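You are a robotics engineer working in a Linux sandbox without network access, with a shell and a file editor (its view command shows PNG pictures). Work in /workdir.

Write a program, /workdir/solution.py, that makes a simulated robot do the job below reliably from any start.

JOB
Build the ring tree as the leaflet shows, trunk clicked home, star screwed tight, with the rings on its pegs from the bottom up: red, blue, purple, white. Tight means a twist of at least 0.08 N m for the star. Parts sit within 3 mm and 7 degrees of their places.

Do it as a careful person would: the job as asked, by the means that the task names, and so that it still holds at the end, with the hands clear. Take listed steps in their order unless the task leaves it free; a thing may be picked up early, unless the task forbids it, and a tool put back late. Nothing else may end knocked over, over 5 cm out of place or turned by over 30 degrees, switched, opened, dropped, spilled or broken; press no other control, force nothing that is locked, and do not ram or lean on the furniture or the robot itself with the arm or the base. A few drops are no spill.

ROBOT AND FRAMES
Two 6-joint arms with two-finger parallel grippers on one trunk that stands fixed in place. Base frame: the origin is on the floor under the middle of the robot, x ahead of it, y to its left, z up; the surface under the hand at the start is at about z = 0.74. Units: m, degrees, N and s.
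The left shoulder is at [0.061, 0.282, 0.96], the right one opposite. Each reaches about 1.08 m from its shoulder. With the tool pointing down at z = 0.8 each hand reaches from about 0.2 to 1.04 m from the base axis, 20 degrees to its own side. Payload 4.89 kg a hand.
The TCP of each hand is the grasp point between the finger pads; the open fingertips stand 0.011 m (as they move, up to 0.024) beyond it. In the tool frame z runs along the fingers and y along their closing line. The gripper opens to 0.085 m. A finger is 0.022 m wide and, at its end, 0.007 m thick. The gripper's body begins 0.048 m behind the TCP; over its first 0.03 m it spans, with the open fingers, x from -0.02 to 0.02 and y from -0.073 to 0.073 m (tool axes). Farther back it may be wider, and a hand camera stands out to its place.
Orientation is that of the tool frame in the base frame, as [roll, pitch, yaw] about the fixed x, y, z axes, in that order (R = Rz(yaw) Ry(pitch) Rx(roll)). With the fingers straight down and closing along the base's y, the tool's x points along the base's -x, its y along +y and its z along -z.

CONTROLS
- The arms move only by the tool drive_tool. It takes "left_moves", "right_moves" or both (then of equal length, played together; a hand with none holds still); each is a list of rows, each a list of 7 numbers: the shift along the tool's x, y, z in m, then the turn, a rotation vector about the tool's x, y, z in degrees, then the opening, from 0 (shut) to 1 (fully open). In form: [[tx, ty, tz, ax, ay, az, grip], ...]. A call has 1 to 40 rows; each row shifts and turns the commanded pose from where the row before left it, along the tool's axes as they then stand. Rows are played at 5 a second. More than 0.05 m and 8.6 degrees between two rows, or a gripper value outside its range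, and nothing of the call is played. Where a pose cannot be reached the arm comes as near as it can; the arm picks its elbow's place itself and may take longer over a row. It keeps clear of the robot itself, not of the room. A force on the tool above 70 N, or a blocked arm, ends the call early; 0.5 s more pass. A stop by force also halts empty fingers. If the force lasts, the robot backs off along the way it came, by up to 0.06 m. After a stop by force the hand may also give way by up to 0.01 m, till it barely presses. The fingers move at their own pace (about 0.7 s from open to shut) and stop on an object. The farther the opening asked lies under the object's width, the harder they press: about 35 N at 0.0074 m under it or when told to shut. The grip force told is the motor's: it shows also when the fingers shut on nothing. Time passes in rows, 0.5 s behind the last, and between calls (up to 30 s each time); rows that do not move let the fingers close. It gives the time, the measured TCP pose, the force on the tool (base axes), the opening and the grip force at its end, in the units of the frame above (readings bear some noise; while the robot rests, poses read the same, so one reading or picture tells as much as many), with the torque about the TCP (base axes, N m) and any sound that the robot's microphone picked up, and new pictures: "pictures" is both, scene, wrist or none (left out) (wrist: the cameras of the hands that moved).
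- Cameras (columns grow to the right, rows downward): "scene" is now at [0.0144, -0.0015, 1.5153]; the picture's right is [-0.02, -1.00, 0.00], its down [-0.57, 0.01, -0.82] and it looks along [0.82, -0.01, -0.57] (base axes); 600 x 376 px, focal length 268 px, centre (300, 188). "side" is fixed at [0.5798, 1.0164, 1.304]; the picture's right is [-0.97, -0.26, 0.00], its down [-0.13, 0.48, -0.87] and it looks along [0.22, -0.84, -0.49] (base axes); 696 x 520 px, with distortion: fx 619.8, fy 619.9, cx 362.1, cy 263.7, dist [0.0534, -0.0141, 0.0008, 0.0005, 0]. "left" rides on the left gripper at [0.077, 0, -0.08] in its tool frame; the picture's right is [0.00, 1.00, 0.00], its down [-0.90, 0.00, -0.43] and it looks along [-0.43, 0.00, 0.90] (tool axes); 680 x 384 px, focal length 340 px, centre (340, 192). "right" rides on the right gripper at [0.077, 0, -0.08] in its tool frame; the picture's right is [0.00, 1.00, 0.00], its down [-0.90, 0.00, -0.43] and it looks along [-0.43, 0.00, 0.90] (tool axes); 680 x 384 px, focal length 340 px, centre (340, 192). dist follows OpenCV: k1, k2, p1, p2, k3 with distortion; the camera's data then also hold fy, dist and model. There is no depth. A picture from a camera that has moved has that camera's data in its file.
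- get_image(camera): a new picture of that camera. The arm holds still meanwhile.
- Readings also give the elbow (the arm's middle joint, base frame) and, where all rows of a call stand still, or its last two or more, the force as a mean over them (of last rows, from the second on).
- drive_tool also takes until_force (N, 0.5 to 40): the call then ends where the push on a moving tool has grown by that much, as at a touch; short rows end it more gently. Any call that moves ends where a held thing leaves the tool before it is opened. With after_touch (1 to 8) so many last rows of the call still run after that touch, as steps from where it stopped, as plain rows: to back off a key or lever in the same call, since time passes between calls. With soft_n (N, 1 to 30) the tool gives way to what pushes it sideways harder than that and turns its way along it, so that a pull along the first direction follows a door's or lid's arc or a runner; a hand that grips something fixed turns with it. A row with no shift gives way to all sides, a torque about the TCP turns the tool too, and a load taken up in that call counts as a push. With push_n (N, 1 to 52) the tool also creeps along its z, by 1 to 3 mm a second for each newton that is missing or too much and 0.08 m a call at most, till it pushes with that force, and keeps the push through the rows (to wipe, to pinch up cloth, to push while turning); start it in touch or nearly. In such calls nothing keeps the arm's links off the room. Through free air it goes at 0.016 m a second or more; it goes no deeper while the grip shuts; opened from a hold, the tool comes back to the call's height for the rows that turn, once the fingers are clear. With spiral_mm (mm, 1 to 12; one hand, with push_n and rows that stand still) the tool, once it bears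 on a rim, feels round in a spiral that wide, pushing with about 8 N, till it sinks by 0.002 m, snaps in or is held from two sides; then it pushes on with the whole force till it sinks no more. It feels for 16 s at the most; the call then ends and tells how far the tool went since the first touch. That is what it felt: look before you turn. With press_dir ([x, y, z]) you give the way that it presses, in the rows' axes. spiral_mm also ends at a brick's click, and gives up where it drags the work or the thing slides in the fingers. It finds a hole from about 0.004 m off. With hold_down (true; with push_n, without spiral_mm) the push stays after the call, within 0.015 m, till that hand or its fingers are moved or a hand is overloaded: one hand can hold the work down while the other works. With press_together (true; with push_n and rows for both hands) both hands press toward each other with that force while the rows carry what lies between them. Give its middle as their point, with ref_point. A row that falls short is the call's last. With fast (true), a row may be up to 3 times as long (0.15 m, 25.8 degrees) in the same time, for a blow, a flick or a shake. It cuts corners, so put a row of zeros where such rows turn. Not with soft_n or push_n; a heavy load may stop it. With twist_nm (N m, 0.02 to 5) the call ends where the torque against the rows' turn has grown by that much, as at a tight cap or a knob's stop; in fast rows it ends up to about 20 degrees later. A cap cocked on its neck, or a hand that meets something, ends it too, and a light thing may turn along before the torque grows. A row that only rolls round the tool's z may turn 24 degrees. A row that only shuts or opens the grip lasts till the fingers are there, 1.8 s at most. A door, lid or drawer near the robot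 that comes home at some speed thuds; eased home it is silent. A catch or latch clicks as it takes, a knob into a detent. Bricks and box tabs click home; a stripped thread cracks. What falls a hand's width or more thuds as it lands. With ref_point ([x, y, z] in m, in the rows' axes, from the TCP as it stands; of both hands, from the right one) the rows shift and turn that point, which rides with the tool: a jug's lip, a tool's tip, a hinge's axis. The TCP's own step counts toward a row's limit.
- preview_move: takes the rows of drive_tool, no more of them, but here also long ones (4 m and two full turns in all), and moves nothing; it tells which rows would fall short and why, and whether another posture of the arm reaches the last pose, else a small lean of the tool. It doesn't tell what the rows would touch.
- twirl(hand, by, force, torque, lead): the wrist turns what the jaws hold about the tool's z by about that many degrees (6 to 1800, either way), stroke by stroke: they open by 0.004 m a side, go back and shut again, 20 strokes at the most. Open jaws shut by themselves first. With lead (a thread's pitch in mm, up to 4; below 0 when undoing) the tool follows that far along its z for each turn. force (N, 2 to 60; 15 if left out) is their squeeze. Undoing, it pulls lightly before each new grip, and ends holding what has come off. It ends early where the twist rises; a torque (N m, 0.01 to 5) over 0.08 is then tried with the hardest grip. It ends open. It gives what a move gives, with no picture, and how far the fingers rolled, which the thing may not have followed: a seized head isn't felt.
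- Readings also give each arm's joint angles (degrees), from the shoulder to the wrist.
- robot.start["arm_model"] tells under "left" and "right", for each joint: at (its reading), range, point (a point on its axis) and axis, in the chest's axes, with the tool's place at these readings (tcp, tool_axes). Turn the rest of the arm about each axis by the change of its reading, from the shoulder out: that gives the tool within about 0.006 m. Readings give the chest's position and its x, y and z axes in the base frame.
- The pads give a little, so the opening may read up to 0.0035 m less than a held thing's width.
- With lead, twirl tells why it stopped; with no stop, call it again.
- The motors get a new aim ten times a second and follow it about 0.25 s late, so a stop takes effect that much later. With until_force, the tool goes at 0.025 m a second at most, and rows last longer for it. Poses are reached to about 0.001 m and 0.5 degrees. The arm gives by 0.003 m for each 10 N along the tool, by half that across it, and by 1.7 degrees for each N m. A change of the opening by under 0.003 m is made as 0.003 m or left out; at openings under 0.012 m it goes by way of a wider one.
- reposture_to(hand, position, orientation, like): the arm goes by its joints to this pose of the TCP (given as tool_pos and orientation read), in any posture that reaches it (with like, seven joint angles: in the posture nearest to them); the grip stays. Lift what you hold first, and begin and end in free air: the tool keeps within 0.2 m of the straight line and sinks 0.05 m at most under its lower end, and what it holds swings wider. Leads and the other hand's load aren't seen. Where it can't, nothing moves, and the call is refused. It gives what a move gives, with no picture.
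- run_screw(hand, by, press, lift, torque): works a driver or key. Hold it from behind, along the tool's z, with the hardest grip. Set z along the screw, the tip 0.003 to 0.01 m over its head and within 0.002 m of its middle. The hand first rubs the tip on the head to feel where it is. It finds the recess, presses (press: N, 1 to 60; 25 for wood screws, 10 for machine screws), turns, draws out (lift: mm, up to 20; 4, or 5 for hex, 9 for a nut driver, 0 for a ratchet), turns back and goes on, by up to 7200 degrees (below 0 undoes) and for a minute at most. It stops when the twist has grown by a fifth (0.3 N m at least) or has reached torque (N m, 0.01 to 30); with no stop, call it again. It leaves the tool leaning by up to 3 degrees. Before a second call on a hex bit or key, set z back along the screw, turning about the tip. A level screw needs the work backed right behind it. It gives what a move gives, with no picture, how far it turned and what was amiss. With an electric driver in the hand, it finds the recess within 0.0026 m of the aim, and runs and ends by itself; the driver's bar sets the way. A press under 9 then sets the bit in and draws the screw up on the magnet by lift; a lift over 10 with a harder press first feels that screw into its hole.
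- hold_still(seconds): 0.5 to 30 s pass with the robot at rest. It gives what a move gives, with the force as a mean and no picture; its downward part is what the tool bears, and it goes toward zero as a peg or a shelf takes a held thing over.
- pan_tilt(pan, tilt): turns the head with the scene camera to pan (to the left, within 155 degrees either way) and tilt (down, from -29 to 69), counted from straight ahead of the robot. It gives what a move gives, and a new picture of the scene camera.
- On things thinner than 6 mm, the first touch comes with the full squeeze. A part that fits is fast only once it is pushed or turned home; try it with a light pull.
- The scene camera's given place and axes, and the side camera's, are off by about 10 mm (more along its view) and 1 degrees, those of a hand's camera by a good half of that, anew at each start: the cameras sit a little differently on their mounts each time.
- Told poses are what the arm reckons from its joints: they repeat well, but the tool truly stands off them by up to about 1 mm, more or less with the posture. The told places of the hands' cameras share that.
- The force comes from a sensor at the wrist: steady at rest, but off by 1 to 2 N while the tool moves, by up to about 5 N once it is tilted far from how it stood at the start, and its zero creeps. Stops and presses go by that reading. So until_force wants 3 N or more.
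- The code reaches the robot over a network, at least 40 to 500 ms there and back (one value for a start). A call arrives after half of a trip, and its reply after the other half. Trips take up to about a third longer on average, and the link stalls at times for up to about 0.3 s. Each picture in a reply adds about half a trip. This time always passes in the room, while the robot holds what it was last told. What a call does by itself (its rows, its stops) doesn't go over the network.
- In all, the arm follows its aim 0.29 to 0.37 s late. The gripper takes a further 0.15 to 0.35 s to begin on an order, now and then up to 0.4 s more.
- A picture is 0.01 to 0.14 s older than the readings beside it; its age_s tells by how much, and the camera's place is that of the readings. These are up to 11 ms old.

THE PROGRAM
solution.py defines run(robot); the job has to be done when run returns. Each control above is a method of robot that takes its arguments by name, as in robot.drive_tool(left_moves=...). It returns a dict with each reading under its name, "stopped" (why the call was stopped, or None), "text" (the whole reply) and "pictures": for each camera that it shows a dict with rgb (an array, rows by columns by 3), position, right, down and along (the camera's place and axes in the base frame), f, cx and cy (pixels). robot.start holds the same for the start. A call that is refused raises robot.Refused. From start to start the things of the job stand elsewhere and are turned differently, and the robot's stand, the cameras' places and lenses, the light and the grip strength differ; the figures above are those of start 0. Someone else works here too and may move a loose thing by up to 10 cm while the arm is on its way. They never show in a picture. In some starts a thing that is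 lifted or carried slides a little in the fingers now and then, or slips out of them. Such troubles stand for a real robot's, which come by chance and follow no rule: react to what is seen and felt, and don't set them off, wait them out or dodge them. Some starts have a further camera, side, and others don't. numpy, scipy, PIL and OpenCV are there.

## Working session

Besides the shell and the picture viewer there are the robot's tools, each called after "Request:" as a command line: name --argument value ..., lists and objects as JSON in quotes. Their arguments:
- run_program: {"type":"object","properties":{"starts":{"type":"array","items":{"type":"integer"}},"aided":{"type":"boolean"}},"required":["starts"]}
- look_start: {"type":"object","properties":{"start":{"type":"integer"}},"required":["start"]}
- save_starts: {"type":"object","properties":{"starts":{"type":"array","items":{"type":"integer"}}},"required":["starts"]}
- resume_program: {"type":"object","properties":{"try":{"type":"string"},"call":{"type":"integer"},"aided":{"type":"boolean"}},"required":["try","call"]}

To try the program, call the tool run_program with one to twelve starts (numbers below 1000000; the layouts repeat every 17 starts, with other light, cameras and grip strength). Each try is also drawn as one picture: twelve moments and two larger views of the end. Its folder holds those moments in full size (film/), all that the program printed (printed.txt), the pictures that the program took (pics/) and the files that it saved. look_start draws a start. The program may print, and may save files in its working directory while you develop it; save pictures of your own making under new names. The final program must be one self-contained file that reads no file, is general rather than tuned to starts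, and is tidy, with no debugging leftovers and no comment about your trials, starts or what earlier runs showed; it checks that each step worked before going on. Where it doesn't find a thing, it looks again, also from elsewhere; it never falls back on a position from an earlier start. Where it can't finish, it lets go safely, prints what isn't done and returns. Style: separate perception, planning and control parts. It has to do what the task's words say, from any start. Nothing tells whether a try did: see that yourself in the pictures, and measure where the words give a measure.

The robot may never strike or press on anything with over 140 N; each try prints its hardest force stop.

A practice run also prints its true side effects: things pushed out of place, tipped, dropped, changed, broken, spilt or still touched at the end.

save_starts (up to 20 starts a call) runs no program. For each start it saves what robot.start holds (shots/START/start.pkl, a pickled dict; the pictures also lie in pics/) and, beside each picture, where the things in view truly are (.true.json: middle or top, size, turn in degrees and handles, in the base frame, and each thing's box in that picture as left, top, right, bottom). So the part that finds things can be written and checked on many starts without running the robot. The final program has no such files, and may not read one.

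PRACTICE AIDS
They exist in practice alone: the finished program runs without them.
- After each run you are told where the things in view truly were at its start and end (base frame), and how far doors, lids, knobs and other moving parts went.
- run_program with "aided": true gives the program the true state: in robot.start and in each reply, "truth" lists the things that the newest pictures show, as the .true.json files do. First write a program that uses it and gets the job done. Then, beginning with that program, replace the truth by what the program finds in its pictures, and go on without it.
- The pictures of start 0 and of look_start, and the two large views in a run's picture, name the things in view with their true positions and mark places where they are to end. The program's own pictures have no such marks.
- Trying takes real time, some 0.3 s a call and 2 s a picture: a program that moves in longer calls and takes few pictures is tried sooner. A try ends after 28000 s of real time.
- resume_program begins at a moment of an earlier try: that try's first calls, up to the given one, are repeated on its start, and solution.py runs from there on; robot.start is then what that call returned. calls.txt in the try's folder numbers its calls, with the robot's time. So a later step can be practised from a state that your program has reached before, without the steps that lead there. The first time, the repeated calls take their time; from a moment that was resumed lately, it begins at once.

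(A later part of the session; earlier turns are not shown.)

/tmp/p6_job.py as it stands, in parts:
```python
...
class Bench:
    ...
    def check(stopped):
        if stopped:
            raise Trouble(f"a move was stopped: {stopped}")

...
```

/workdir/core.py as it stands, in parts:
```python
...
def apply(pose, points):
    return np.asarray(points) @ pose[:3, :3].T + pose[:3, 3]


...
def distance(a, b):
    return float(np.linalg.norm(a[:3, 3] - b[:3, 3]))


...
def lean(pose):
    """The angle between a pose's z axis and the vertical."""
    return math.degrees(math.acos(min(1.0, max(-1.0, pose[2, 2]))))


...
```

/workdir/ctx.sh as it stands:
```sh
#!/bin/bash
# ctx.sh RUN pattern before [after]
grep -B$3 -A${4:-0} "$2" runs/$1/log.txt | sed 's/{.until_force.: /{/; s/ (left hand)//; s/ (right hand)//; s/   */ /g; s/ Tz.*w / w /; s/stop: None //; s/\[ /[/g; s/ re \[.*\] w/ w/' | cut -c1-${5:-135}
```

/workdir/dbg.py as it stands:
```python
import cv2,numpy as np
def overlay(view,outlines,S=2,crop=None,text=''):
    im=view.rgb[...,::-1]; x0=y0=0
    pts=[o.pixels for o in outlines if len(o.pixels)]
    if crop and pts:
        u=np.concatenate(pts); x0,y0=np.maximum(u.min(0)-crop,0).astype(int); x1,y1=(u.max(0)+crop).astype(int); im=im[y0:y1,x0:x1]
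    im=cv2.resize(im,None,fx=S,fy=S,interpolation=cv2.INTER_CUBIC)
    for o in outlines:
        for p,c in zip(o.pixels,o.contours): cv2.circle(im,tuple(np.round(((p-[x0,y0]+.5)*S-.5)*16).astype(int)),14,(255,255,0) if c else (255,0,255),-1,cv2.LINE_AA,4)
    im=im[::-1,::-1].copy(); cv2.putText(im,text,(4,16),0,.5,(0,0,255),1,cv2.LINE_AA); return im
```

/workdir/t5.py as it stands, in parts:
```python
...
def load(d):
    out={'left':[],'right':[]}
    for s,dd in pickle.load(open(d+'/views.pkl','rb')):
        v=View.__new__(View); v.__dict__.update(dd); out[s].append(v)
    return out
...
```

View /workdir/runs/020_start23/film.png

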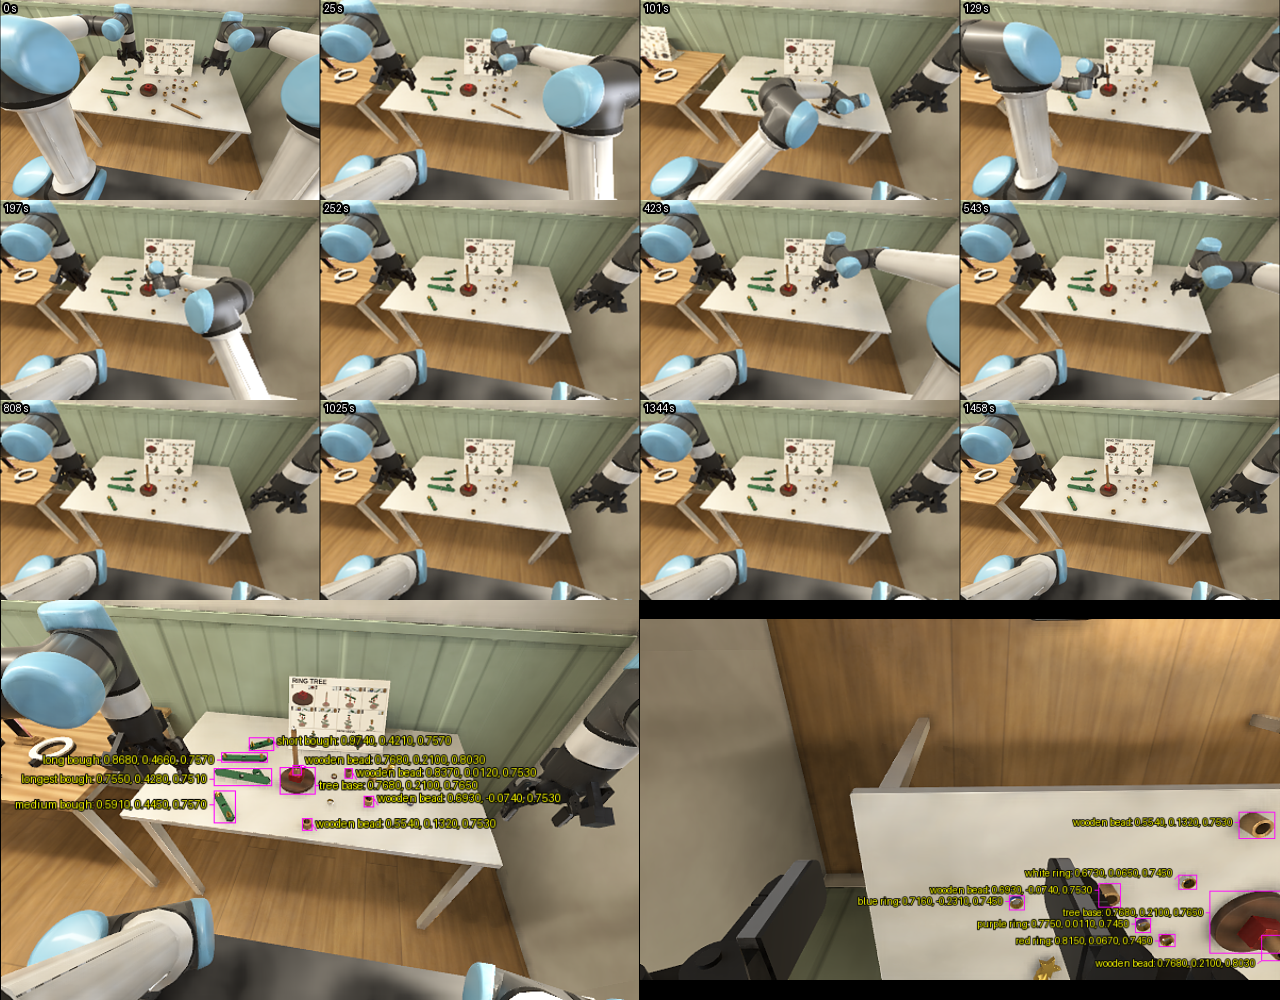

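```bash
cd /workdir && ./ctx.sh 020_start23 "PICK longest" 0 32 200; cat show.py
```

```text
 206.7 PICK longest bough [0.701 0.466] left tilt 28 cam low at [-0.031 0. 0.028] cost 1.1 to trunk call 72
 219.7 look l v24 call 75 d(mm)=[-0.2 2.4 -0.2] r=[-0. -0.1 0.1] w 0.0484
 219.7 locate longest bough v [24] sc 0.63 sn 0.78 n 203 d(mm)=[-1.9 0.1 -0.6] r=[-0. 0. -0.1]
 224.4 play l 11 {6.0} off [-0.3 0.1 -0.4] z 0.0267 F [-1. -0.4 -0.1] w 0.0484 
 224.4 look l v25 call 77 d(mm)=[-0.2 -0.4 -0.4] r=[-0. -0.1 0.2] w 0.0484
 224.4 presence longest bough v25 0.55 
 226.6 play l 2 {} off [0. 0. 0.2] z 0.0269 F [-1. -0.2 0.1] w 0.03 
 230.8 play l 19 {} stop: row 6: the held thing left the tool off [-22.4 205.4 -139.7] z 0.1905 F [-1. 0.5 -0.8] w 0.0204 
 230.8 TROUBLE a move of the left hand was stopped: stopped in row 6: the held thing left the tool; the commanded pose is now the measured one
 232.7 play l 2 {} off [0. -0.1 0.2] z 0.1907 F [-1.6 0. -0.2] w 0.0484 
 236.2 look l v26 call 83 d(mm)=[-0.1 -0.6 -0.4] r=[-0.1 -0.3 0.1] w 0.0852
 238.8 look l v27 call 85 d(mm)=[1.1 -0.6 -0.5] r=[0.1 0.1 -0.2] w 0.0852
 244.1 look l v28 call 87 d(mm)=[-0.4 0.3 0.5] r=[-0.2 0.2 0.1] w 0.0852
 248.4 look l v29 call 89 d(mm)=[0.3 -1.1 -0.1] r=[0.1 -0.1 0.2] w 0.0852
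 255.8 look r v30 call 92 d(mm)=[-0.2 0.3 0.1] r=[0. 0. -0.1] w 0.0852
 258.6 look r v31 call 94 d(mm)=[0.2 -0.2 -0.5] r=[0.1 0.1 -0. ] w 0.0852
 261.4 look r v32 call 96 d(mm)=[0.2 0.6 0.4] r=[-0.3 0.1 0.2] w 0.0852
 264.1 look r v33 call 98 d(mm)=[-0.4 0. -0.1] r=[0.3 -0.3 -0.2] w 0.0852
 264.1 follow_tree base v [28, 29] sc 0.67 sn 0.47 n 232 d(mm)=[-1.6 0.2 -0.5] r=[-0. -0. 0.1]
 264.1 FOUND v [26, 27, 28, 29, 30, 31, 32, 33] 17 star 0.893 -0.158 s0.83; bead 0.838 0.012 s0.81; bead 0.819 -0.085 s0.79; bead 0.693 -0.072 s0.70; medium bough 0.591 0.445 s0.69; long bough 0.868 0
 290.3 look l v34 call 101 d(mm)=[1.1 -0.1 0.3] r=[-0. 0.2 -0.4] w 0.0852
 292.9 look l v35 call 103 d(mm)=[0.6 0.7 0.4] r=[0.1 -0.2 0.3] w 0.0852
 295.8 look l v36 call 105 d(mm)=[-0.8 -0.7 0.4] r=[0.1 0.1 -0. ] w 0.0852
 298.8 look l v37 call 107 d(mm)=[-0.8 1.4 -0.5] r=[0. -0. 0.] w 0.0852
 306.6 look r v38 call 110 d(mm)=[-0.3 0.4 -0.4] r=[-0.3 0.2 0.1] w 0.0852
 309.2 look r v39 call 112 d(mm)=[0.2 -0.5 -0.1] r=[0.2 -0. 0.1] w 0.0852
 312.4 look r v40 call 114 d(mm)=[-0.7 -0.1 0.9] r=[0.2 -0.1 0.1] w 0.0852
 315.0 look r v41 call 116 d(mm)=[-0.6 1.2 -0.2] r=[-0.4 -0.1 -0.1] w 0.0852
 315.0 follow_tree base v [37, 29] sc 0.84 sn 0.58 n 232 d(mm)=[-0.3 0.1 -0.4] r=[-0. 0. 0.1]
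 315.0 FOUND v [26, 27, 28, 29, 30, 31, 32, 33, 34, 35, 36, 37, 38, 39, 40, 41] 17 star 0.893 -0.158 s0.85; bead 0.838 0.012 s0.82; bead 0.821 -0.087 s0.80; short bough 0.974 0.421 s0.77; bead 0.695 -
 315.0 TROUBLE no longest bough was found within reach
 350.7 look l v42 call 119 d(mm)=[0.7 0.3 -1.1] r=[-0.1 -0.1 -0. ] w 0.0852
 353.3 look l v43 call 121 d(mm)=[0.7 -0.7 0.2] r=[-0.2 -0.1 0.3] w 0.0852
"""show.py RUN first last [scale] : overlays of the logged fits"""
import sys,pickle
from core import *
from dbg import *; from montage import montage
def views(d):
    V,F=pickle.load(open(d+'/fits.pkl','rb'))
    def get(n,mount=None):
        v=View.__new__(View); v.__dict__.update(V[n]); v.rgb=cv2.imread(f'{d}/v{n:03d}.png')[...,::-1].copy(); v.carried=[]
        if mount is not None: v.mount=mount
        return v
    return get,F,len(V)
if __name__=='__main__':
    get,F,N=views(sys.argv[1]); ids=eval(sys.argv[2]); S=float(sys.argv[3]) if len(sys.argv)>3 else 1; out=[]
    for n in ids:
        if n>=N: continue
        last={}
        for name,vs,pieces,before,pose,score in F:
            if vs[-1][0]==n and name!='follow_host': last[name]=(vs[-1][1],pieces,pose,score)
        v=get(n); o=[]
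        for name,(m,pieces,pose,score) in last.items():
            v.mount=m; o.append(Outline(v,[(shape_of(k),p) for k,p in pieces],pose))
        out.append(overlay(v,o,S,text=f'{n} '+' '.join(f'{k[-4:]}={x[3]:.2f}' for k,x in last.items())))
    montage(out,int(sys.argv[4]) if len(sys.argv)>4 else 3,'v/a.png')
```

```bash
cd /workdir && python3 show.py runs/020_start23 "[26,27,28,29]" 1 2
```

```text
(no output)
```

View /workdir/v/a.png

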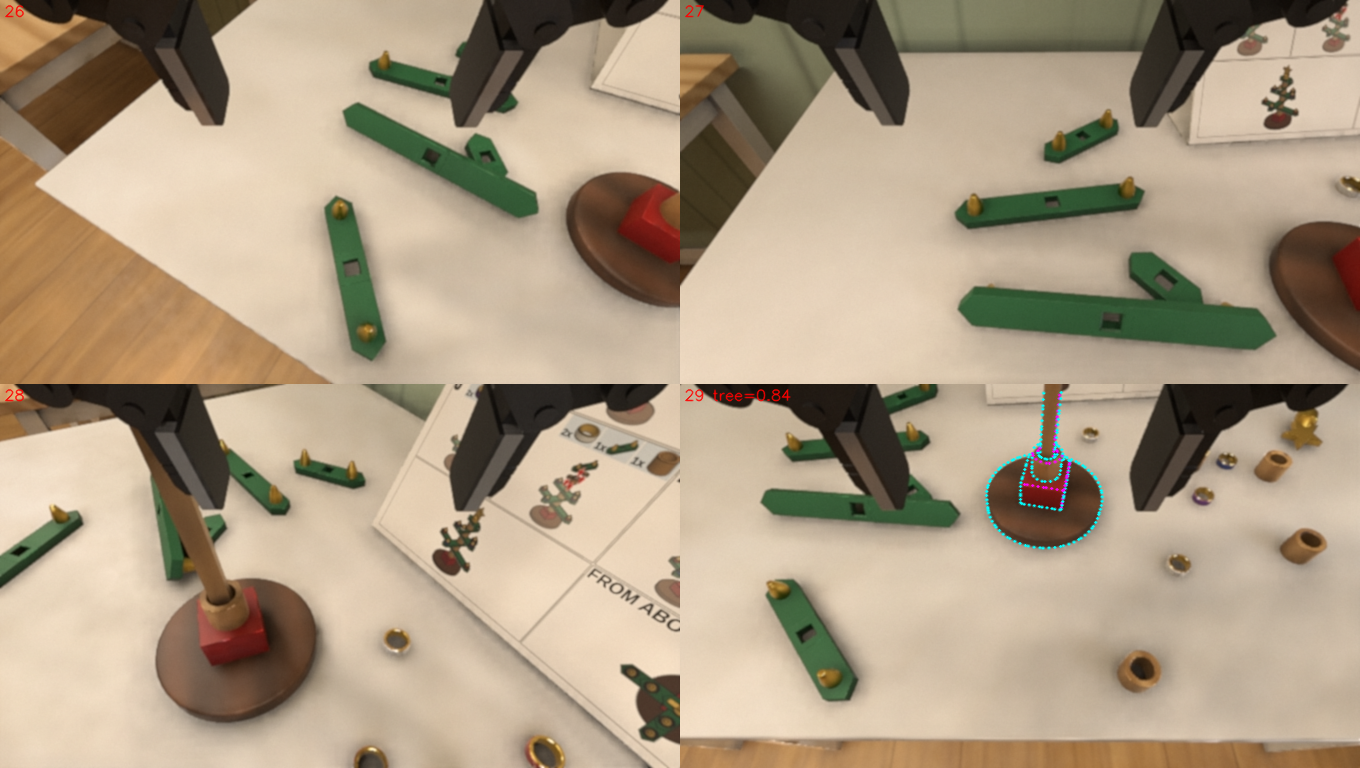

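```bash
cd /workdir && for r in runs/015* runs/018* runs/020*; do echo "== $r $(grep -c PICK $r/log.txt) picks"; awk '/PICK/{p=$3" "$4; t=$1} /left the tool/ && /play/ {match($0,/ z [0-9.]+/); print "   ",p, "dt", $1-t, substr($0,RSTART,RLENGTH)} /TROUBLE/ && !/left the tool/ {print "      T:", substr($0,16,70)}' $r/log.txt | uniq -c | cut -c1-110; done
```

```text
== runs/015_start1 26 picks
      2       T: it took too many moves
      1     trunk [ dt 32.2  z 0.0860
      4       T: it took too many moves
      1     red ring dt 17.1  z 0.1558
      2       T: it took too many moves
      1     long bough dt 14.2  z 0.0952
      4       T: it took too many moves
      1     medium bough dt 21.2  z 0.0884
      1       T: the medium bough isn't where it was
      7       T: it took too many moves
      1     bead [ dt 17.6  z 0.2267
      1       T: it took too many moves
== runs/018_start17 39 picks
      1       T: the top of the trunk is out of reach
      1       T: the longest bough won't go down
      1       T: the long bough won't go down
      1     purple ring dt 17.5  z 0.2618
      1       T: the purple ring isn't on its seat
      1       T: no purple ring was found within reach
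      1       T: the top bough won't go down
      1     top bough dt 32.7  z 0.2484
      1       T: the top bough won't go down
      5       T: the star isn't where it was
== runs/018_start19 25 picks
      1       T: the bead won't go down
      1       T: the long bough won't go down
== runs/018_start20 25 picks
      1       T: the bead isn't between the fingers
      2       T: the bead won't go down
      2       T: the tree isn't where it was
== runs/018_start21 14 picks
      1       T: the top of the trunk is out of reach
     13       T: the longest bough isn't where it was
== runs/020_start23 3 picks
      1     longest bough dt 24.1  z 0.1905
     12       T: no longest bough was found within reach
== runs/020_start25 23 picks
== runs/020_start27 12 picks
      1     blue ring dt 16.4  z 0.0987
      1       T: the medium bough can't be put down the way it is held
     13       T: there is no place to put the medium bough down
== runs/020_start28 21 picks
== runs/020_start30 25 picks
      1       T: the bead has moved
      1     star [ dt 24  z 0.2782
== runs/020_start33 32 picks
      1     star [0.703 dt 15.9  z 0.2417
      1     star [0.703 dt 13.2  z 0.1254
      2       T: the star isn't where it was
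      1     star [0.747 dt 21.3  z 0.0560
      5       T: the fingers missed the star
```

```bash
cd /workdir && ./ctx.sh 020_start27 "PICK medium" 0 32 170; python3 show.py runs/020_start27 "[81,82,83,84,85,86]" 0.9 3
```

```text
 756.3 PICK medium bough [0.601 0.397] left tilt 0 cam low at [-0.04 0. 0.026] cost 0.8 to trunk call 241
 763.9 look l v81 call 243 d(mm)=[0.7 -0. -0.5] r=[0. -0.2 -0.2] w 0.0466
 763.9 locate medium bough v [81] sc 0.84 sn 0.75 n 237 d(mm)=[0.9 -0.1 -0.6] r=[-0. 0. 0.1]
 769.5 play l 11 {6.0} off [-0.3 -0. -0.1] z 0.0268 F [0.1 0.1 -0.6] w 0.0466 
 769.5 look l v82 call 245 d(mm)=[-0.2 0.3 -0.2] r=[-0. -0.1 0.2] w 0.0466
 769.5 presence medium bough v82 0.68 
 772.5 play l 2 {} off [0. 0.1 0.1] z 0.0267 F [-0.2 0.2 -0.5] w 0.03 
 783.3 look l v83 call 249 d(mm)=[1.2 1.4 -0.1] r=[-0.3 0.4 0.2] w 0.03
 783.3 follow_load medium bough v [83] sc 0.92 sn 0.68 n 136 d(mm)=[-0.1 -0.5 -4.9] r=[3.1 0.3 -0.1]
 783.3 follow_tree base v [83] sc 0.61 sn 0.42 n 143 d(mm)=[1. 0.1 -0. ] r=[-0. 0. 0.2]
 787.3 look l v84 call 251 d(mm)=[-0.1 -0.5 -0. ] r=[0.3 -0.2 -0. ] w 0.03
 787.3 follow_load medium bough v [84] sc 0.91 sn 0.66 n 137 d(mm)=[-0. 0. -0.] r=[-0. -0. -0.]
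 787.3 follow_tree base v [83, 84] sc 0.66 sn 0.50 n 143 d(mm)=[0.7 -0.1 0. ] r=[0. -0. 0.4]
 796.0 play l 29 {6.0, 'soft_n': 2} off [0.7 1. 1.8] z 0.2610 F [0.3 -1. 4.3] w 0.03 
 799.2 play l 32 {6.0, 'soft_n': 2} stop: row 11: TOUCH off [-0.4 -1.5 56.5] z 0.2427 F [0.3 -2.1 0.6] w 0.03 
 800.8 play l 24 {6.0, 'soft_n': 2} stop: row 4: TOUCH off [0. 0. 56.5] z 0.2427 F [0.2 -1.5 0.2] w 0.03 
 804.0 play l 10 {'push_n': 6, 'soft_n': 2} off [0. 0. -0.2] z 0.2425 F [-1.2 -0.8 5.2] w 0.03 
 821.4 play l 10 {'push_n': 6, 'spiral_mm': 4} off [-0.2 0.3 -0.9] z 0.2416 F [-5.1 -0.4 7.1] w 0.03 {'the left tool went since the first touch': [-0.0004, 0.0003, -0.000
 827.3 play l 23 {10, 'soft_n': 2} off [13.8 0.2 -3.5] z 0.2927 F [-0.2 0. -1.5] w 0.03 
 828.8 play l 2 {10, 'soft_n': 2} off [-0.2 0.2 -0. ] z 0.2962 F [-0.1 -0.3 -1.7] w 0.03 
 830.8 look l v85 call 260 d(mm)=[-0. 0.2 0.1] r=[0.2 -0. -0. ] w 0.03
 830.8 follow_load medium bough v [85] sc 0.64 sn 0.53 n 83 d(mm)=[-0. -0.1 18.5] r=[-21.3 -2.1 -0.1]
 830.8 follow_tree base v [85] sc 0.65 sn 0.50 n 153 d(mm)=[-0.1 0.6 -0.1] r=[-0. -0. 0.2]
 830.8 TROUBLE the medium bough can't be put down the way it is held
 830.8 look l v86 call 261 d(mm)=[0. 0. 0.] r=[0. 0. 0.] w 0.03
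 830.8 follow_load medium bough v [86] sc 0.63 sn 0.54 n 82 d(mm)=[0. -0. 0.1] r=[-0. -0. -0.]
 830.8 TROUBLE there is no place to put the medium bough down
 830.8 look l v87 call 262 d(mm)=[0. 0. 0.] r=[0. 0. 0.] w 0.03
 830.8 follow_load medium bough v [87] sc 0.63 sn 0.55 n 81 d(mm)=[-0. -0. 0.] r=[-0. -0. -0.]
 830.8 TROUBLE there is no place to put the medium bough down
 830.8 look l v88 call 263 d(mm)=[0. 0. 0.] r=[0. 0. 0.] w 0.03
 830.8 follow_load medium bough v [88] sc 0.63 sn 0.56 n 81 d(mm)=[-0. -0. 0.] r=[-0. -0. -0.]
 830.8 TROUBLE there is no place to put the medium bough down
```

View /workdir/v/a.png

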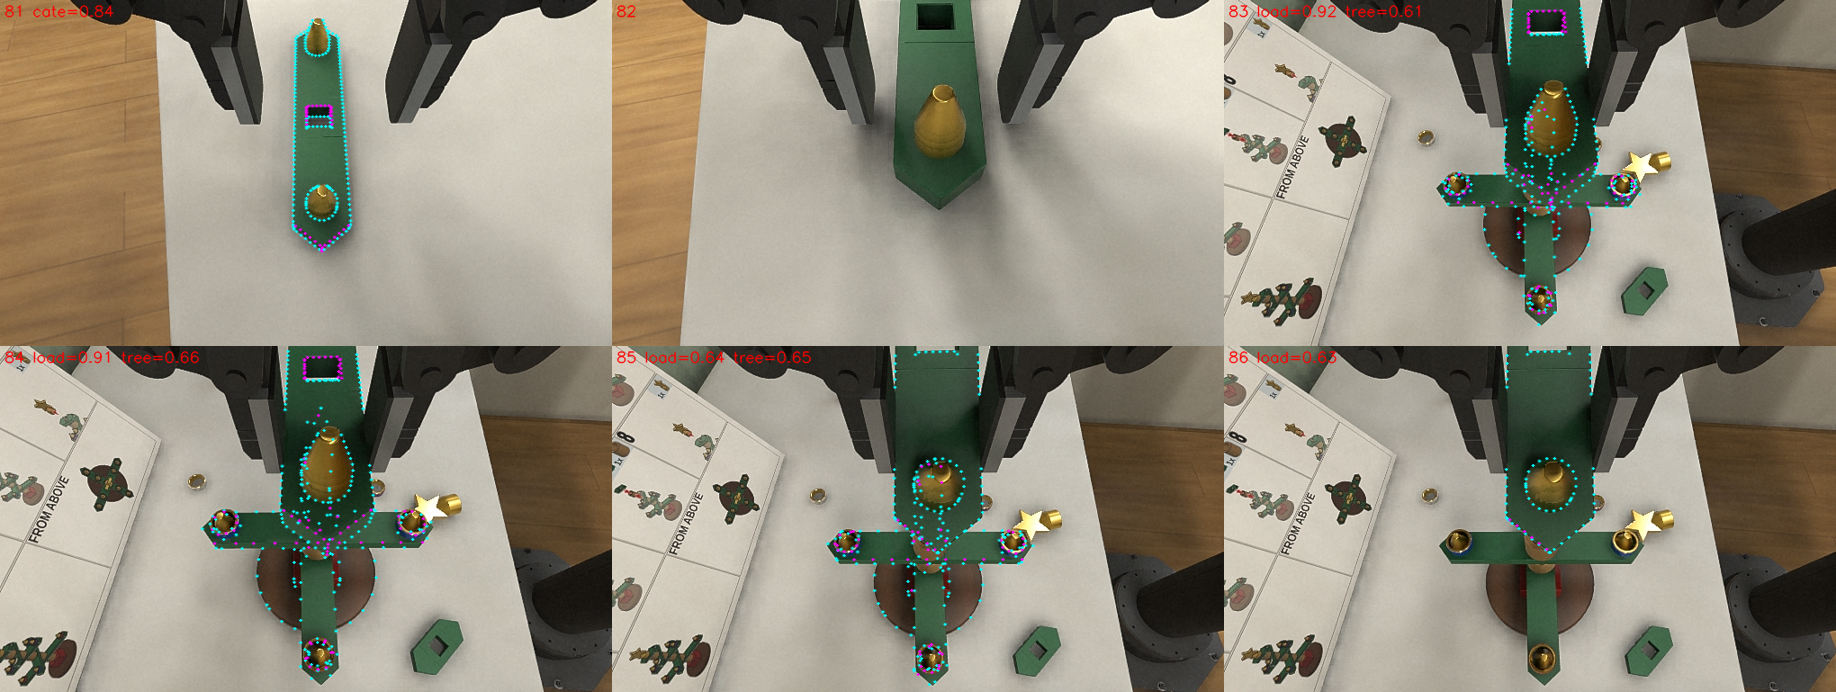

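```bash
cd /workdir && cat > t16.py <<'E'
import sys,pickle
from core import *
np.set_printoptions(precision=1,suppress=True,linewidth=160)
for run in sys.argv[2:]:
    V,F=pickle.load(open(f'runs/{run}/fits.pkl','rb'))
    tree=None
    out=[]
    for name,vs,pieces,before,pose,score in F:
        n=vs[-1][0]; T=V[n].get('truth')
        if not T: continue
        out.append((name,n,pieces,before,pose,score,T))
    print(run,len(out))
    for o in out:
        if o[1] in eval(sys.argv[1]): print(o[0],o[1],o[2][0][0],(o[4][:3,3]*1000),o[6] if o[0]=='follow_load' else '')
E
python3 t16.py "[84]" 020_start27 | cut -c1-1500; grep -n "truth" dev_log.py | cut -c1-200
```

```text
020_start27 109
follow_load 84 medium bough [ 741.6  158.  1004.7] [{'name': 'tree base', 'centre': [0.742, 0.158, 0.765], 'size': [0.14, 0.14, 0.05], 'yaw': -83.0, 'tilt': 0, 'foot_top_z': [0.74, 0.79]}, {'name': 'wooden bead', 'centre': [0.741, 0.158, 0.841], 'size': [0.03, 0.03, 0.026], 'yaw': 80.0, 'tilt': 0, 'foot_top_z': [0.828, 0.854]}, {'name': 'longest bough', 'centre': [0.742, 0.159, 0.833], 'size': [0.24, 0.03, 0.034], 'yaw': -84.0, 'tilt': 0, 'foot_top_z': [0.816, 0.85]}, {'name': 'red ring', 'centre': [0.754, 0.062, 0.833], 'size': [0.023, 0.023, 0.01], 'yaw': -42.0, 'tilt': 0, 'foot_top_z': [0.828, 0.838]}, {'name': 'red ring', 'centre': [0.733, 0.256, 0.833], 'size': [0.023, 0.023, 0.01], 'yaw': -43.0, 'tilt': 0, 'foot_top_z': [0.828, 0.838]}, {'name': 'wooden bead', 'centre': [0.741, 0.158, 0.879], 'size': [0.03, 0.03, 0.026], 'yaw': 35.0, 'tilt': 0, 'foot_top_z': [0.866, 0.892]}, {'name': 'long bough', 'centre': [0.742, 0.158, 0.871], 'size': [0.2, 0.03, 0.034], 'yaw': -175.0, 'tilt': 0, 'foot_top_z': [0.854, 0.888]}, {'name': 'blue ring', 'centre': [0.82, 0.164, 0.871], 'size': [0.023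, 0.023, 0.01], 'yaw': 6.0, 'tilt': 0, 'foot_top_z': [0.866, 0.876]}, {'name': 'blue ring', 'centre': [0.663, 0.151, 0.871], 'size': [0.023, 0.023, 0.01], 'yaw': 170.0, 'tilt': 0, 'foot_top_z': [0.866, 0.876]}, {'name': 'wooden bead', 'centre': [0.926, -0.184, 0.753], 'size': [0.03, 0.03, 0.026], 'yaw': -147.0, 'tilt': 0, 'foot_top_z': [0.74, 0.766]}, {'name': 'medium bough', 'centre': [0.741, 
follow_tree 84 base [742.3 158.2 741. ] 
13:    before = self.pose; v = _look(self); v.number = len(_VIEWS); v.truth = _LAST[0].get('truth')
36:    extra = {k: v for k, v in self.reply.items() if not k.startswith(("left", "right", "chest", "head")) and k not in ("time_s", "text", "pictures", "stopped", "truth", "taken", "stops so far") and
```

```bash
cd /workdir && cat > t16.py <<'E'
"""in-hand fits of boughs against truth: error along/across/up in mm, tilt"""
import sys,pickle
from core import *
np.set_printoptions(precision=1,suppress=True,linewidth=160)
for run in sys.argv[2:]:
    V,F=pickle.load(open(f'runs/{run}/fits.pkl','rb'))
    for name,vs,pieces,before,pose,score in F:
        n=vs[-1][0]; T=V[n].get('truth'); kind=pieces[0][0]
        if not T or name!='follow_load' or sys.argv[1] not in kind: continue
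        t=[t for t in T if t['name']==kind]
        if not t: continue
        t=t[0]; c=apply(pose,(0,0,.017)); tool=V[n]['tool']
        ax=pose[:3,:3]*np.sign(pose[:3,0]@tool[:3,0]+1e-9)
        b=[t for t in T if t['name']=='tree base']
        print(run[-7:],n,kind[:7],'tilt',round(180-lean(tool)),'err',((c-t['centre'])@pose[:3,:3])*1000,'lean est %.1f true %s'%(lean(pose),t['tilt']),'moved %.1f'%(distance(before,pose)*1000),'true off',(np.array(t['centre'])-b[0]['centre'])@pose[:3,:3]*[1000,1000,0] if b else '')
E
python3 t16.py bough 020_start27 020_start25 020_start33 | cut -c1-150
```

```text
start27 27 longest tilt 28 err [ 0.   0.8 -1.3] lean est 0.6 true 1 moved 0.6 true off [ 1.8 -2.4  0. ]
start27 28 longest tilt 28 err [ 0.3  0.2 -1.3] lean est 0.2 true 0 moved 0.2 true off [-0.6 54.6  0. ]
start27 29 longest tilt 28 err [-0.1  0.2 -0.7] lean est 0.4 true 1 moved 0.0 true off [ -1.9 -56.8   0. ]
start27 30 longest tilt 28 err [ 0.3  0.6 -0.7] lean est 0.1 true 0 moved 0.0 true off [ 0.4 -0.3  0. ]
start27 50 long bo tilt 28 err [ 1.  -0.  -0.4] lean est 3.2 true 3 moved 2.8 true off [-17.2   1.1   0. ]
start27 51 long bo tilt 31 err [ 0.5 -0.6 -1.3] lean est 0.4 true 1 moved 0.0 true off [-1.6 -1.1  0. ]
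start27 52 long bo tilt 32 err [ 1.4 -0.7 -0.6] lean est 0.3 true 0 moved 0.0 true off [-0.5 -0.1  0. ]
start27 83 medium  tilt 1 err [ 0.9  0.8 -0.8] lean est 2.9 true 3 moved 4.9 true off [-15.7  -3.3   0. ]
start27 84 medium  tilt 3 err [ 1.2  0.4 -1.3] lean est 0.4 true 0 moved 0.0 true off [-2.5 -0.1  0. ]
start27 85 medium  tilt 3 err [ 0.7  0.5 -2.2] lean est 21.2 true 22 moved 18.5 true off [107.2   0.    0. ]
start27 86 medium  tilt 3 err [ 0.8  0.5 -2.1] lean est 21.3 true 22 moved 0.1 true off [107.3   0.    0. ]
start27 87 medium  tilt 3 err [ 0.8  0.5 -2.1] lean est 21.3 true 22 moved 0.0 true off [107.4   0.    0. ]
start27 88 medium  tilt 3 err [ 0.8  0.5 -2.1] lean est 21.3 true 22 moved 0.0 true off [107.4   0.1   0. ]
start27 89 medium  tilt 3 err [ 0.8  0.5 -2.1] lean est 21.3 true 22 moved 0.0 true off [107.5   0.1   0. ]
start27 90 medium  tilt 3 err [ 0.8  0.5 -2.1] lean est 21.3 true 22 moved 0.0 true off [107.5   0.1   0. ]
start27 91 medium  tilt 3 err [ 0.8  0.5 -2.1] lean est 21.3 true 22 moved 0.0 true off [107.6   0.1   0. ]
start27 92 medium  tilt 3 err [ 0.8  0.5 -2.1] lean est 21.3 true 22 moved 0.0 true off [107.6   0.1   0. ]
start27 93 medium  tilt 3 err [ 0.8  0.5 -2.1] lean est 21.3 true 22 moved 0.0 true off [107.7   0.1   0. ]
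start27 94 medium  tilt 3 err [ 0.8  0.5 -2.1] lean est 21.3 true 22 moved 0.0 true off [107.7   0.1   0. ]
start27 95 medium  tilt 3 err [ 0.8  0.5 -2.1] lean est 21.4 true 22 moved 0.0 true off [107.8   0.1   0. ]
start27 96 medium  tilt 3 err [ 0.8  0.5 -2.1] lean est 21.4 true 22 moved 0.0 true off [107.8   0.1   0. ]
start27 97 medium  tilt 3 err [ 0.8  0.5 -2.1] lean est 21.4 true 22 moved 0.0 true off [107.8   0.1   0. ]
start25 32 longest tilt 28 err [0.6 0.5 0.9] lean est 0.4 true 0 moved 0.0 true off [-1.2  0.7  0. ]
start25 33 longest tilt 28 err [ 0.1 -0.1  0.6] lean est 0.3 true 0 moved 0.1 true off [0.2 1.4 0. ]
start25 55 long bo tilt 28 err [ 1.3 -0.9  0.9] lean est 0.2 true 1 moved 0.3 true off [-0.4 -0.   0. ]
start25 56 long bo tilt 29 err [ 0.7 -0.3  1. ] lean est 0.3 true 0 moved 0.1 true off [ 1.5 -0.3  0. ]
start25 57 long bo tilt 28 err [ 1.6 -0.3  0.4] lean est 0.4 true 1 moved 0.0 true off [-2.2  2.4  0. ]
start25 58 long bo tilt 28 err [ 0.8 -0.3  0.7] lean est 0.3 true 0 moved 0.0 true off [ 1.2 -0.4  0. ]
start25 77 medium  tilt 0 err [ 0.5  0.9 -0.1] lean est 0.1 true 0 moved 0.2 true off [-1.5  0.5  0. ]
start25 78 medium  tilt 0 err [0.3 1.  0.1] lean est 0.1 true 0 moved 0.1 true off [-1.4  0.5  0. ]
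start25 79 medium  tilt 0 err [ 0.   0.8 -0.3] lean est 0.1 true 0 moved 0.0 true off [-0.4  0.3  0. ]
start25 99 short b tilt 0 err [1.5 0.1 0.3] lean est 0.2 true 1 moved 0.0 true off [-0.8  0.2  0. ]
start25 100 short b tilt 0 err [ 0.7 -0.2 -0.1] lean est 0.3 true 0 moved 0.0 true off [ 0.4 -1.1  0. ]
start33 32 longest tilt 28 err [ 0.7 -0.4 -0.5] lean est 0.5 true 1 moved 0.4 true off [-2.4 -0.9  0. ]
start33 33 longest tilt 28 err [ 0.4 -0.8 -0.2] lean est 0.4 true 1 moved 0.3 true off [ -1.8 -52.2   0. ]
start33 34 longest tilt 28 err [ 0.5 -1.1  0.2] lean est 0.2 true 0 moved 0.1 true off [0.6 0.5 0. ]
start33 53 long bo tilt 28 err [-0.5  0.2  0.2] lean est 0.1 true 0 moved 0.2 true off [0.3 0.8 0. ]
start33 54 long bo tilt 28 err [ 0.3 -0.4  0.1] lean est 0.1 true 0 moved 0.1 true off [-0.6 -0.2  0. ]
start33 73 medium  tilt 0 err [ 0.7 -0.5  0.3] lean est 0.2 true 0 moved 0.1 true off [-2.2  0.3  0. ]
start33 74 medium  tilt 0 err [ 0.7 -0.4 -0.5] lean est 0.3 true 0 moved 0.1 true off [ 1.1 -0.2  0. ]
start33 93 short b tilt 0 err [-1.1 -0.7  1. ] lean est 0.3 true 1 moved 0.2 true off [1.2 1.6 0. ]
start33 94 short b tilt 0 err [-0.7 -0.8  0.9] lean est 0.2 true 0 moved 0.1 true off [ 1.4 -0.7  0. ]
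```

```bash
cd /workdir && grep -n "PICK star" runs/020_start33/log.txt | cut -c1-140; awk '$1>1112 && $1<1225' runs/020_start33/log.txt | grep -v "look [lr] v.* w 0.085" | sed 's/   */ /g; s/ Tz.*w / w /; s/stop: None //; s/ re \[.*\] w/ w/' | sed 's/FOUND v \[.*\] /FOUND /' | cut -c1-150
```

```text
430: 892.9 PICK star [0.751 0.098] left tilt 99 cam high at [-0.     0.013  0.016] cost 4.8 to [0.703 0.055] call 347
443: 921.7 PICK star [0.703 0.087] left tilt 61 cam high at [-0.     0.016  0.024] cost 3.0 to [0.703 0.085] call 360
456: 948.4 PICK star [0.703 0.085] left tilt 0 cam low at [0.    0.    0.055] cost 0.3 to trunk call 373
476: 991.5 PICK star [0.809 0.101] left tilt 99 cam low at [-0.     0.013  0.016] cost 5.1 to [0.703 0.055] call 398
489:1038.6 PICK star [0.703 0.087] left tilt 61 cam high at [-0.     0.016  0.024] cost 3.2 to [0.703 0.085] call 412
502:1070.7 PICK star [0.703 0.085] left tilt 0 cam low at [0.    0.    0.055] cost 0.5 to trunk call 425
522:1112.8 PICK star [0.747 0.087] left tilt 0 cam low at [0.    0.    0.055] cost 1.6 to trunk call 449
536:1154.2 PICK star [0.763 0.09 ] right tilt 99 cam low at [-0.     0.013  0.016] cost 8.9 to [0.703 0.055] call 469
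550:1201.5 PICK star [0.747 0.089] left tilt 0 cam low at [0.    0.    0.055] cost 4.4 to trunk call 489
569:1253.6 PICK star [0.744 0.087] left tilt 0 cam low at [0.    0.    0.055] cost 10.0 to trunk call 514
588:1304.0 PICK star [0.743 0.087] left tilt 0 cam low at [0.    0.    0.055] cost 19.1 to trunk call 539
607:1353.2 PICK star [0.743 0.087] left tilt 0 cam low at [0.    0.    0.055] cost 32.8 to trunk call 564
1112.8 follow_tree base v [147, 146] sc 0.79 sn 0.66 n 182 d(mm)=[ 0.2 0. -0. ] r=[-0. 0. 0.]
1112.8 FOUND 1 star 0.747 0.087 s0.35
1112.8 PICK star [0.747 0.087] left tilt 0 cam low at [0. 0. 0.055] cost 1.6 to trunk call 449
1127.8 look l v152 call 452 d(mm)=[ 0.8 -0.5 0.3] r=[-0.1 -0.1 0.1] w 0.0273
1127.8 locate star v [152] sc 0.27 sn 0.19 n 126 d(mm)=[-5.6 -0.7 -0.1] r=[0. 0. 0.4]
1127.8 TROUBLE the star isn't where it was
1154.2 follow_tree base v [156, 155] sc 0.83 sn 0.68 n 182 d(mm)=[ 0. 0. -0.] r=[-0. -0. 0.]
1154.2 FOUND 1 star 0.763 0.090 s0.34
1154.2 PICK star [0.763 0.09 ] right tilt 99 cam low at [-0. 0.013 0.016] cost 8.9 to [0.703 0.055] call 469
1170.7 look r v161 call 471 d(mm)=[0.3 0.1 0.5] r=[ 0.2 0. -0. ] w 0.0664
1170.7 locate star v [161] sc 0.19 sn 0.00 n 0 d(mm)=[5. 2.7 0. ] r=[0. 0. 0.]
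1170.7 TROUBLE the star isn't where it was
1201.5 follow_tree base v [165, 164] sc 0.81 sn 0.66 n 183 d(mm)=[0. 0.2 0.1] r=[-0. -0. 0.]
1201.5 FOUND 1 star 0.747 0.089 s0.34
1201.5 PICK star [0.747 0.089] left tilt 0 cam low at [0. 0. 0.055] cost 4.4 to trunk call 489
1216.8 look l v170 call 492 d(mm)=[ 0. -0.6 0.3] r=[-0.1 0.1 -0.1] w 0.0273
1216.8 locate star v [170] sc 0.69 sn 0.40 n 90 d(mm)=[-2.2 -2.1 -0. ] r=[ 0. 0. -1.9]
1221.2 play l 11 {'until_force': 6.0} off [-0.1 0.2 0. ] z 0.0557 F [ 0.7 -0.7 1.3] w 0.0273 
1221.2 look l v171 call 494 d(mm)=[-0.2 0.3 -0.2] r=[-0.1 0.1 -0.1] w 0.0273
1221.2 presence star v171 0.56 
1222.8 play l 2 {} stop: row 2 (left hand): the held thing left the tool off [-0.2 -0.1 0.6] z 0.0560 F [ 0.4 -1.6 2.9] w 0.0 
1224.5 play l 2 {} off [0. 0.1 0.1] z 0.0561 F [ 0.8 -0.6 1.1] w 0.0267 
1224.5 TROUBLE the fingers missed the star
```

```bash
cd /workdir && python3 show.py runs/020_start33 "[142,143,152,161,170,171]" 0.9 3
```

```text
(no output)
```

View /workdir/v/a.png

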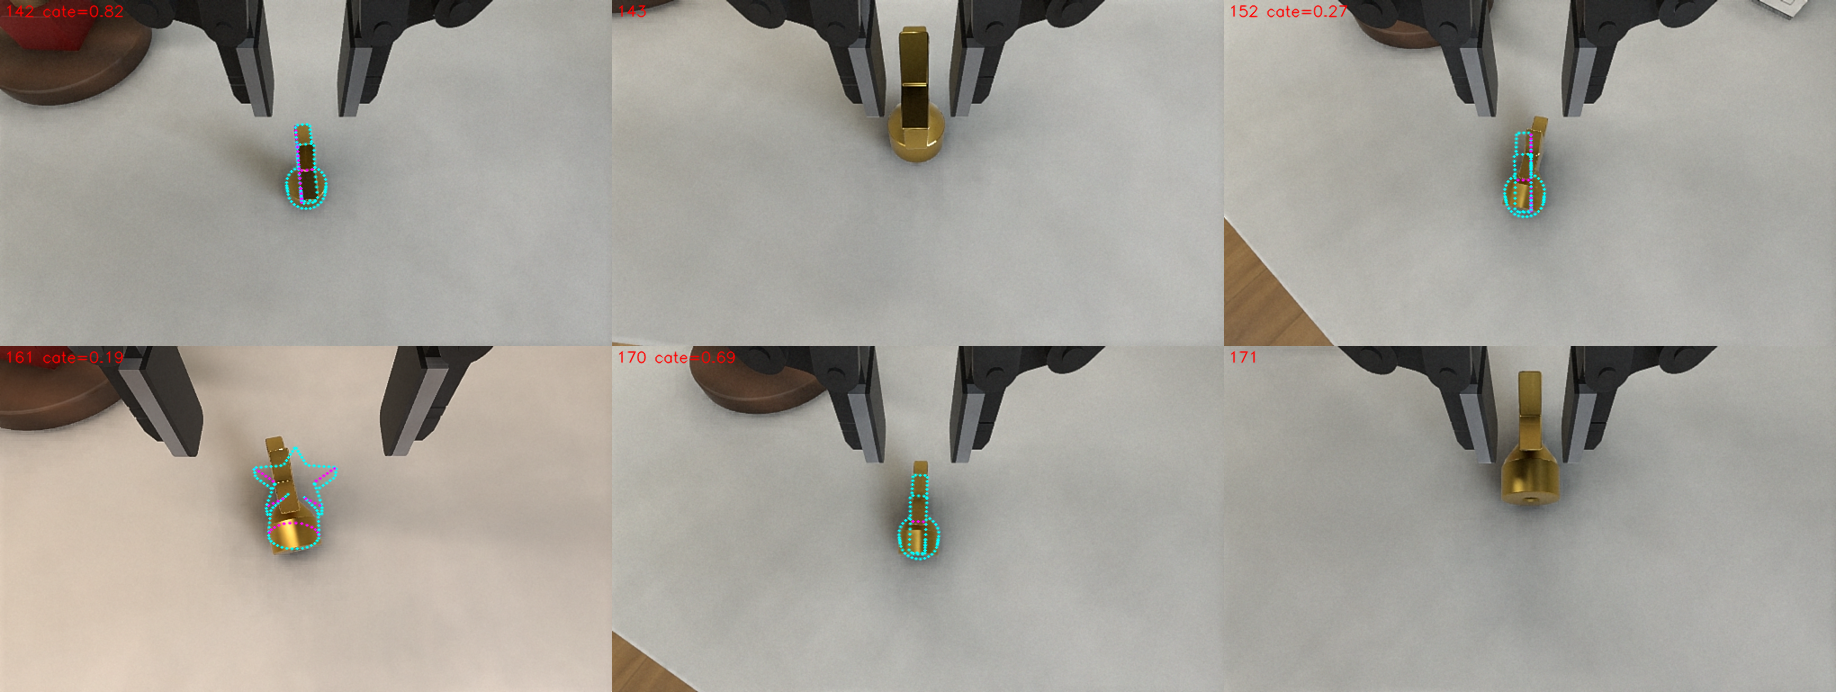

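```bash
cd /workdir && cat ed.py dbg.py
grep -h FOUND runs/020*/log.txt | grep -o "[a-z ]* [0-9.]* -\?[0-9.]* s[0-9.]*" | awk '{k=$(NF-3); s=substr($NF,2); a[k]=a[k]" "s} END{for(k in a) print k, a[k]}' | python3 -c "
import sys,numpy as np
for l in sys.stdin:
    w=l.split(); print(w[0],np.percentile(list(map(float,w[1:])),[0,2,10,50,90]))"
```

```text
import glob
def sub(n, old, new):
    path = glob.glob(f'/workdir/src/p{n}_*.py')[0] if isinstance(n, int) else n
    s = open(path).read()
    assert s.count(old) == 1, (path, old, s.count(old))
    open(path, 'w').write(s.replace(old, new))
def between(n, first, until, new):
    path = glob.glob(f'/workdir/src/p{n}_*.py')[0]
    s = open(path).read()
    assert s.count(first) == 1, (first, s.count(first))
    i = s.index(first); j = s.index(until, i + 1) if until else len(s)
    open(path, 'w').write(s[:i] + new + s[j:])
import cv2,numpy as np
def overlay(view,outlines,S=2,crop=None,text=''):
    im=view.rgb[...,::-1]; x0=y0=0
    pts=[o.pixels for o in outlines if len(o.pixels)]
    if crop and pts:
        u=np.concatenate(pts); x0,y0=np.maximum(u.min(0)-crop,0).astype(int); x1,y1=(u.max(0)+crop).astype(int); im=im[y0:y1,x0:x1]
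    im=cv2.resize(im,None,fx=S,fy=S,interpolation=cv2.INTER_CUBIC)
    for o in outlines:
        for p,c in zip(o.pixels,o.contours): cv2.circle(im,tuple(np.round(((p-[x0,y0]+.5)*S-.5)*16).astype(int)),14,(255,255,0) if c else (255,0,255),-1,cv2.LINE_AA,4)
    im=im[::-1,::-1].copy(); cv2.putText(im,text,(4,16),0,.5,(0,0,255),1,cv2.LINE_AA); return im
star [0.34  0.34  0.362 0.8   0.84 ]
base [0.78   0.7822 0.791  0.81   0.838 ]
bough [0.55 0.56 0.6  0.74 0.85]
ring [0.37   0.4854 0.6    0.7    0.79  ]
trunk [0.65  0.65  0.655 0.735 0.828]
bead [0.61 0.62 0.68 0.76 0.82]
```

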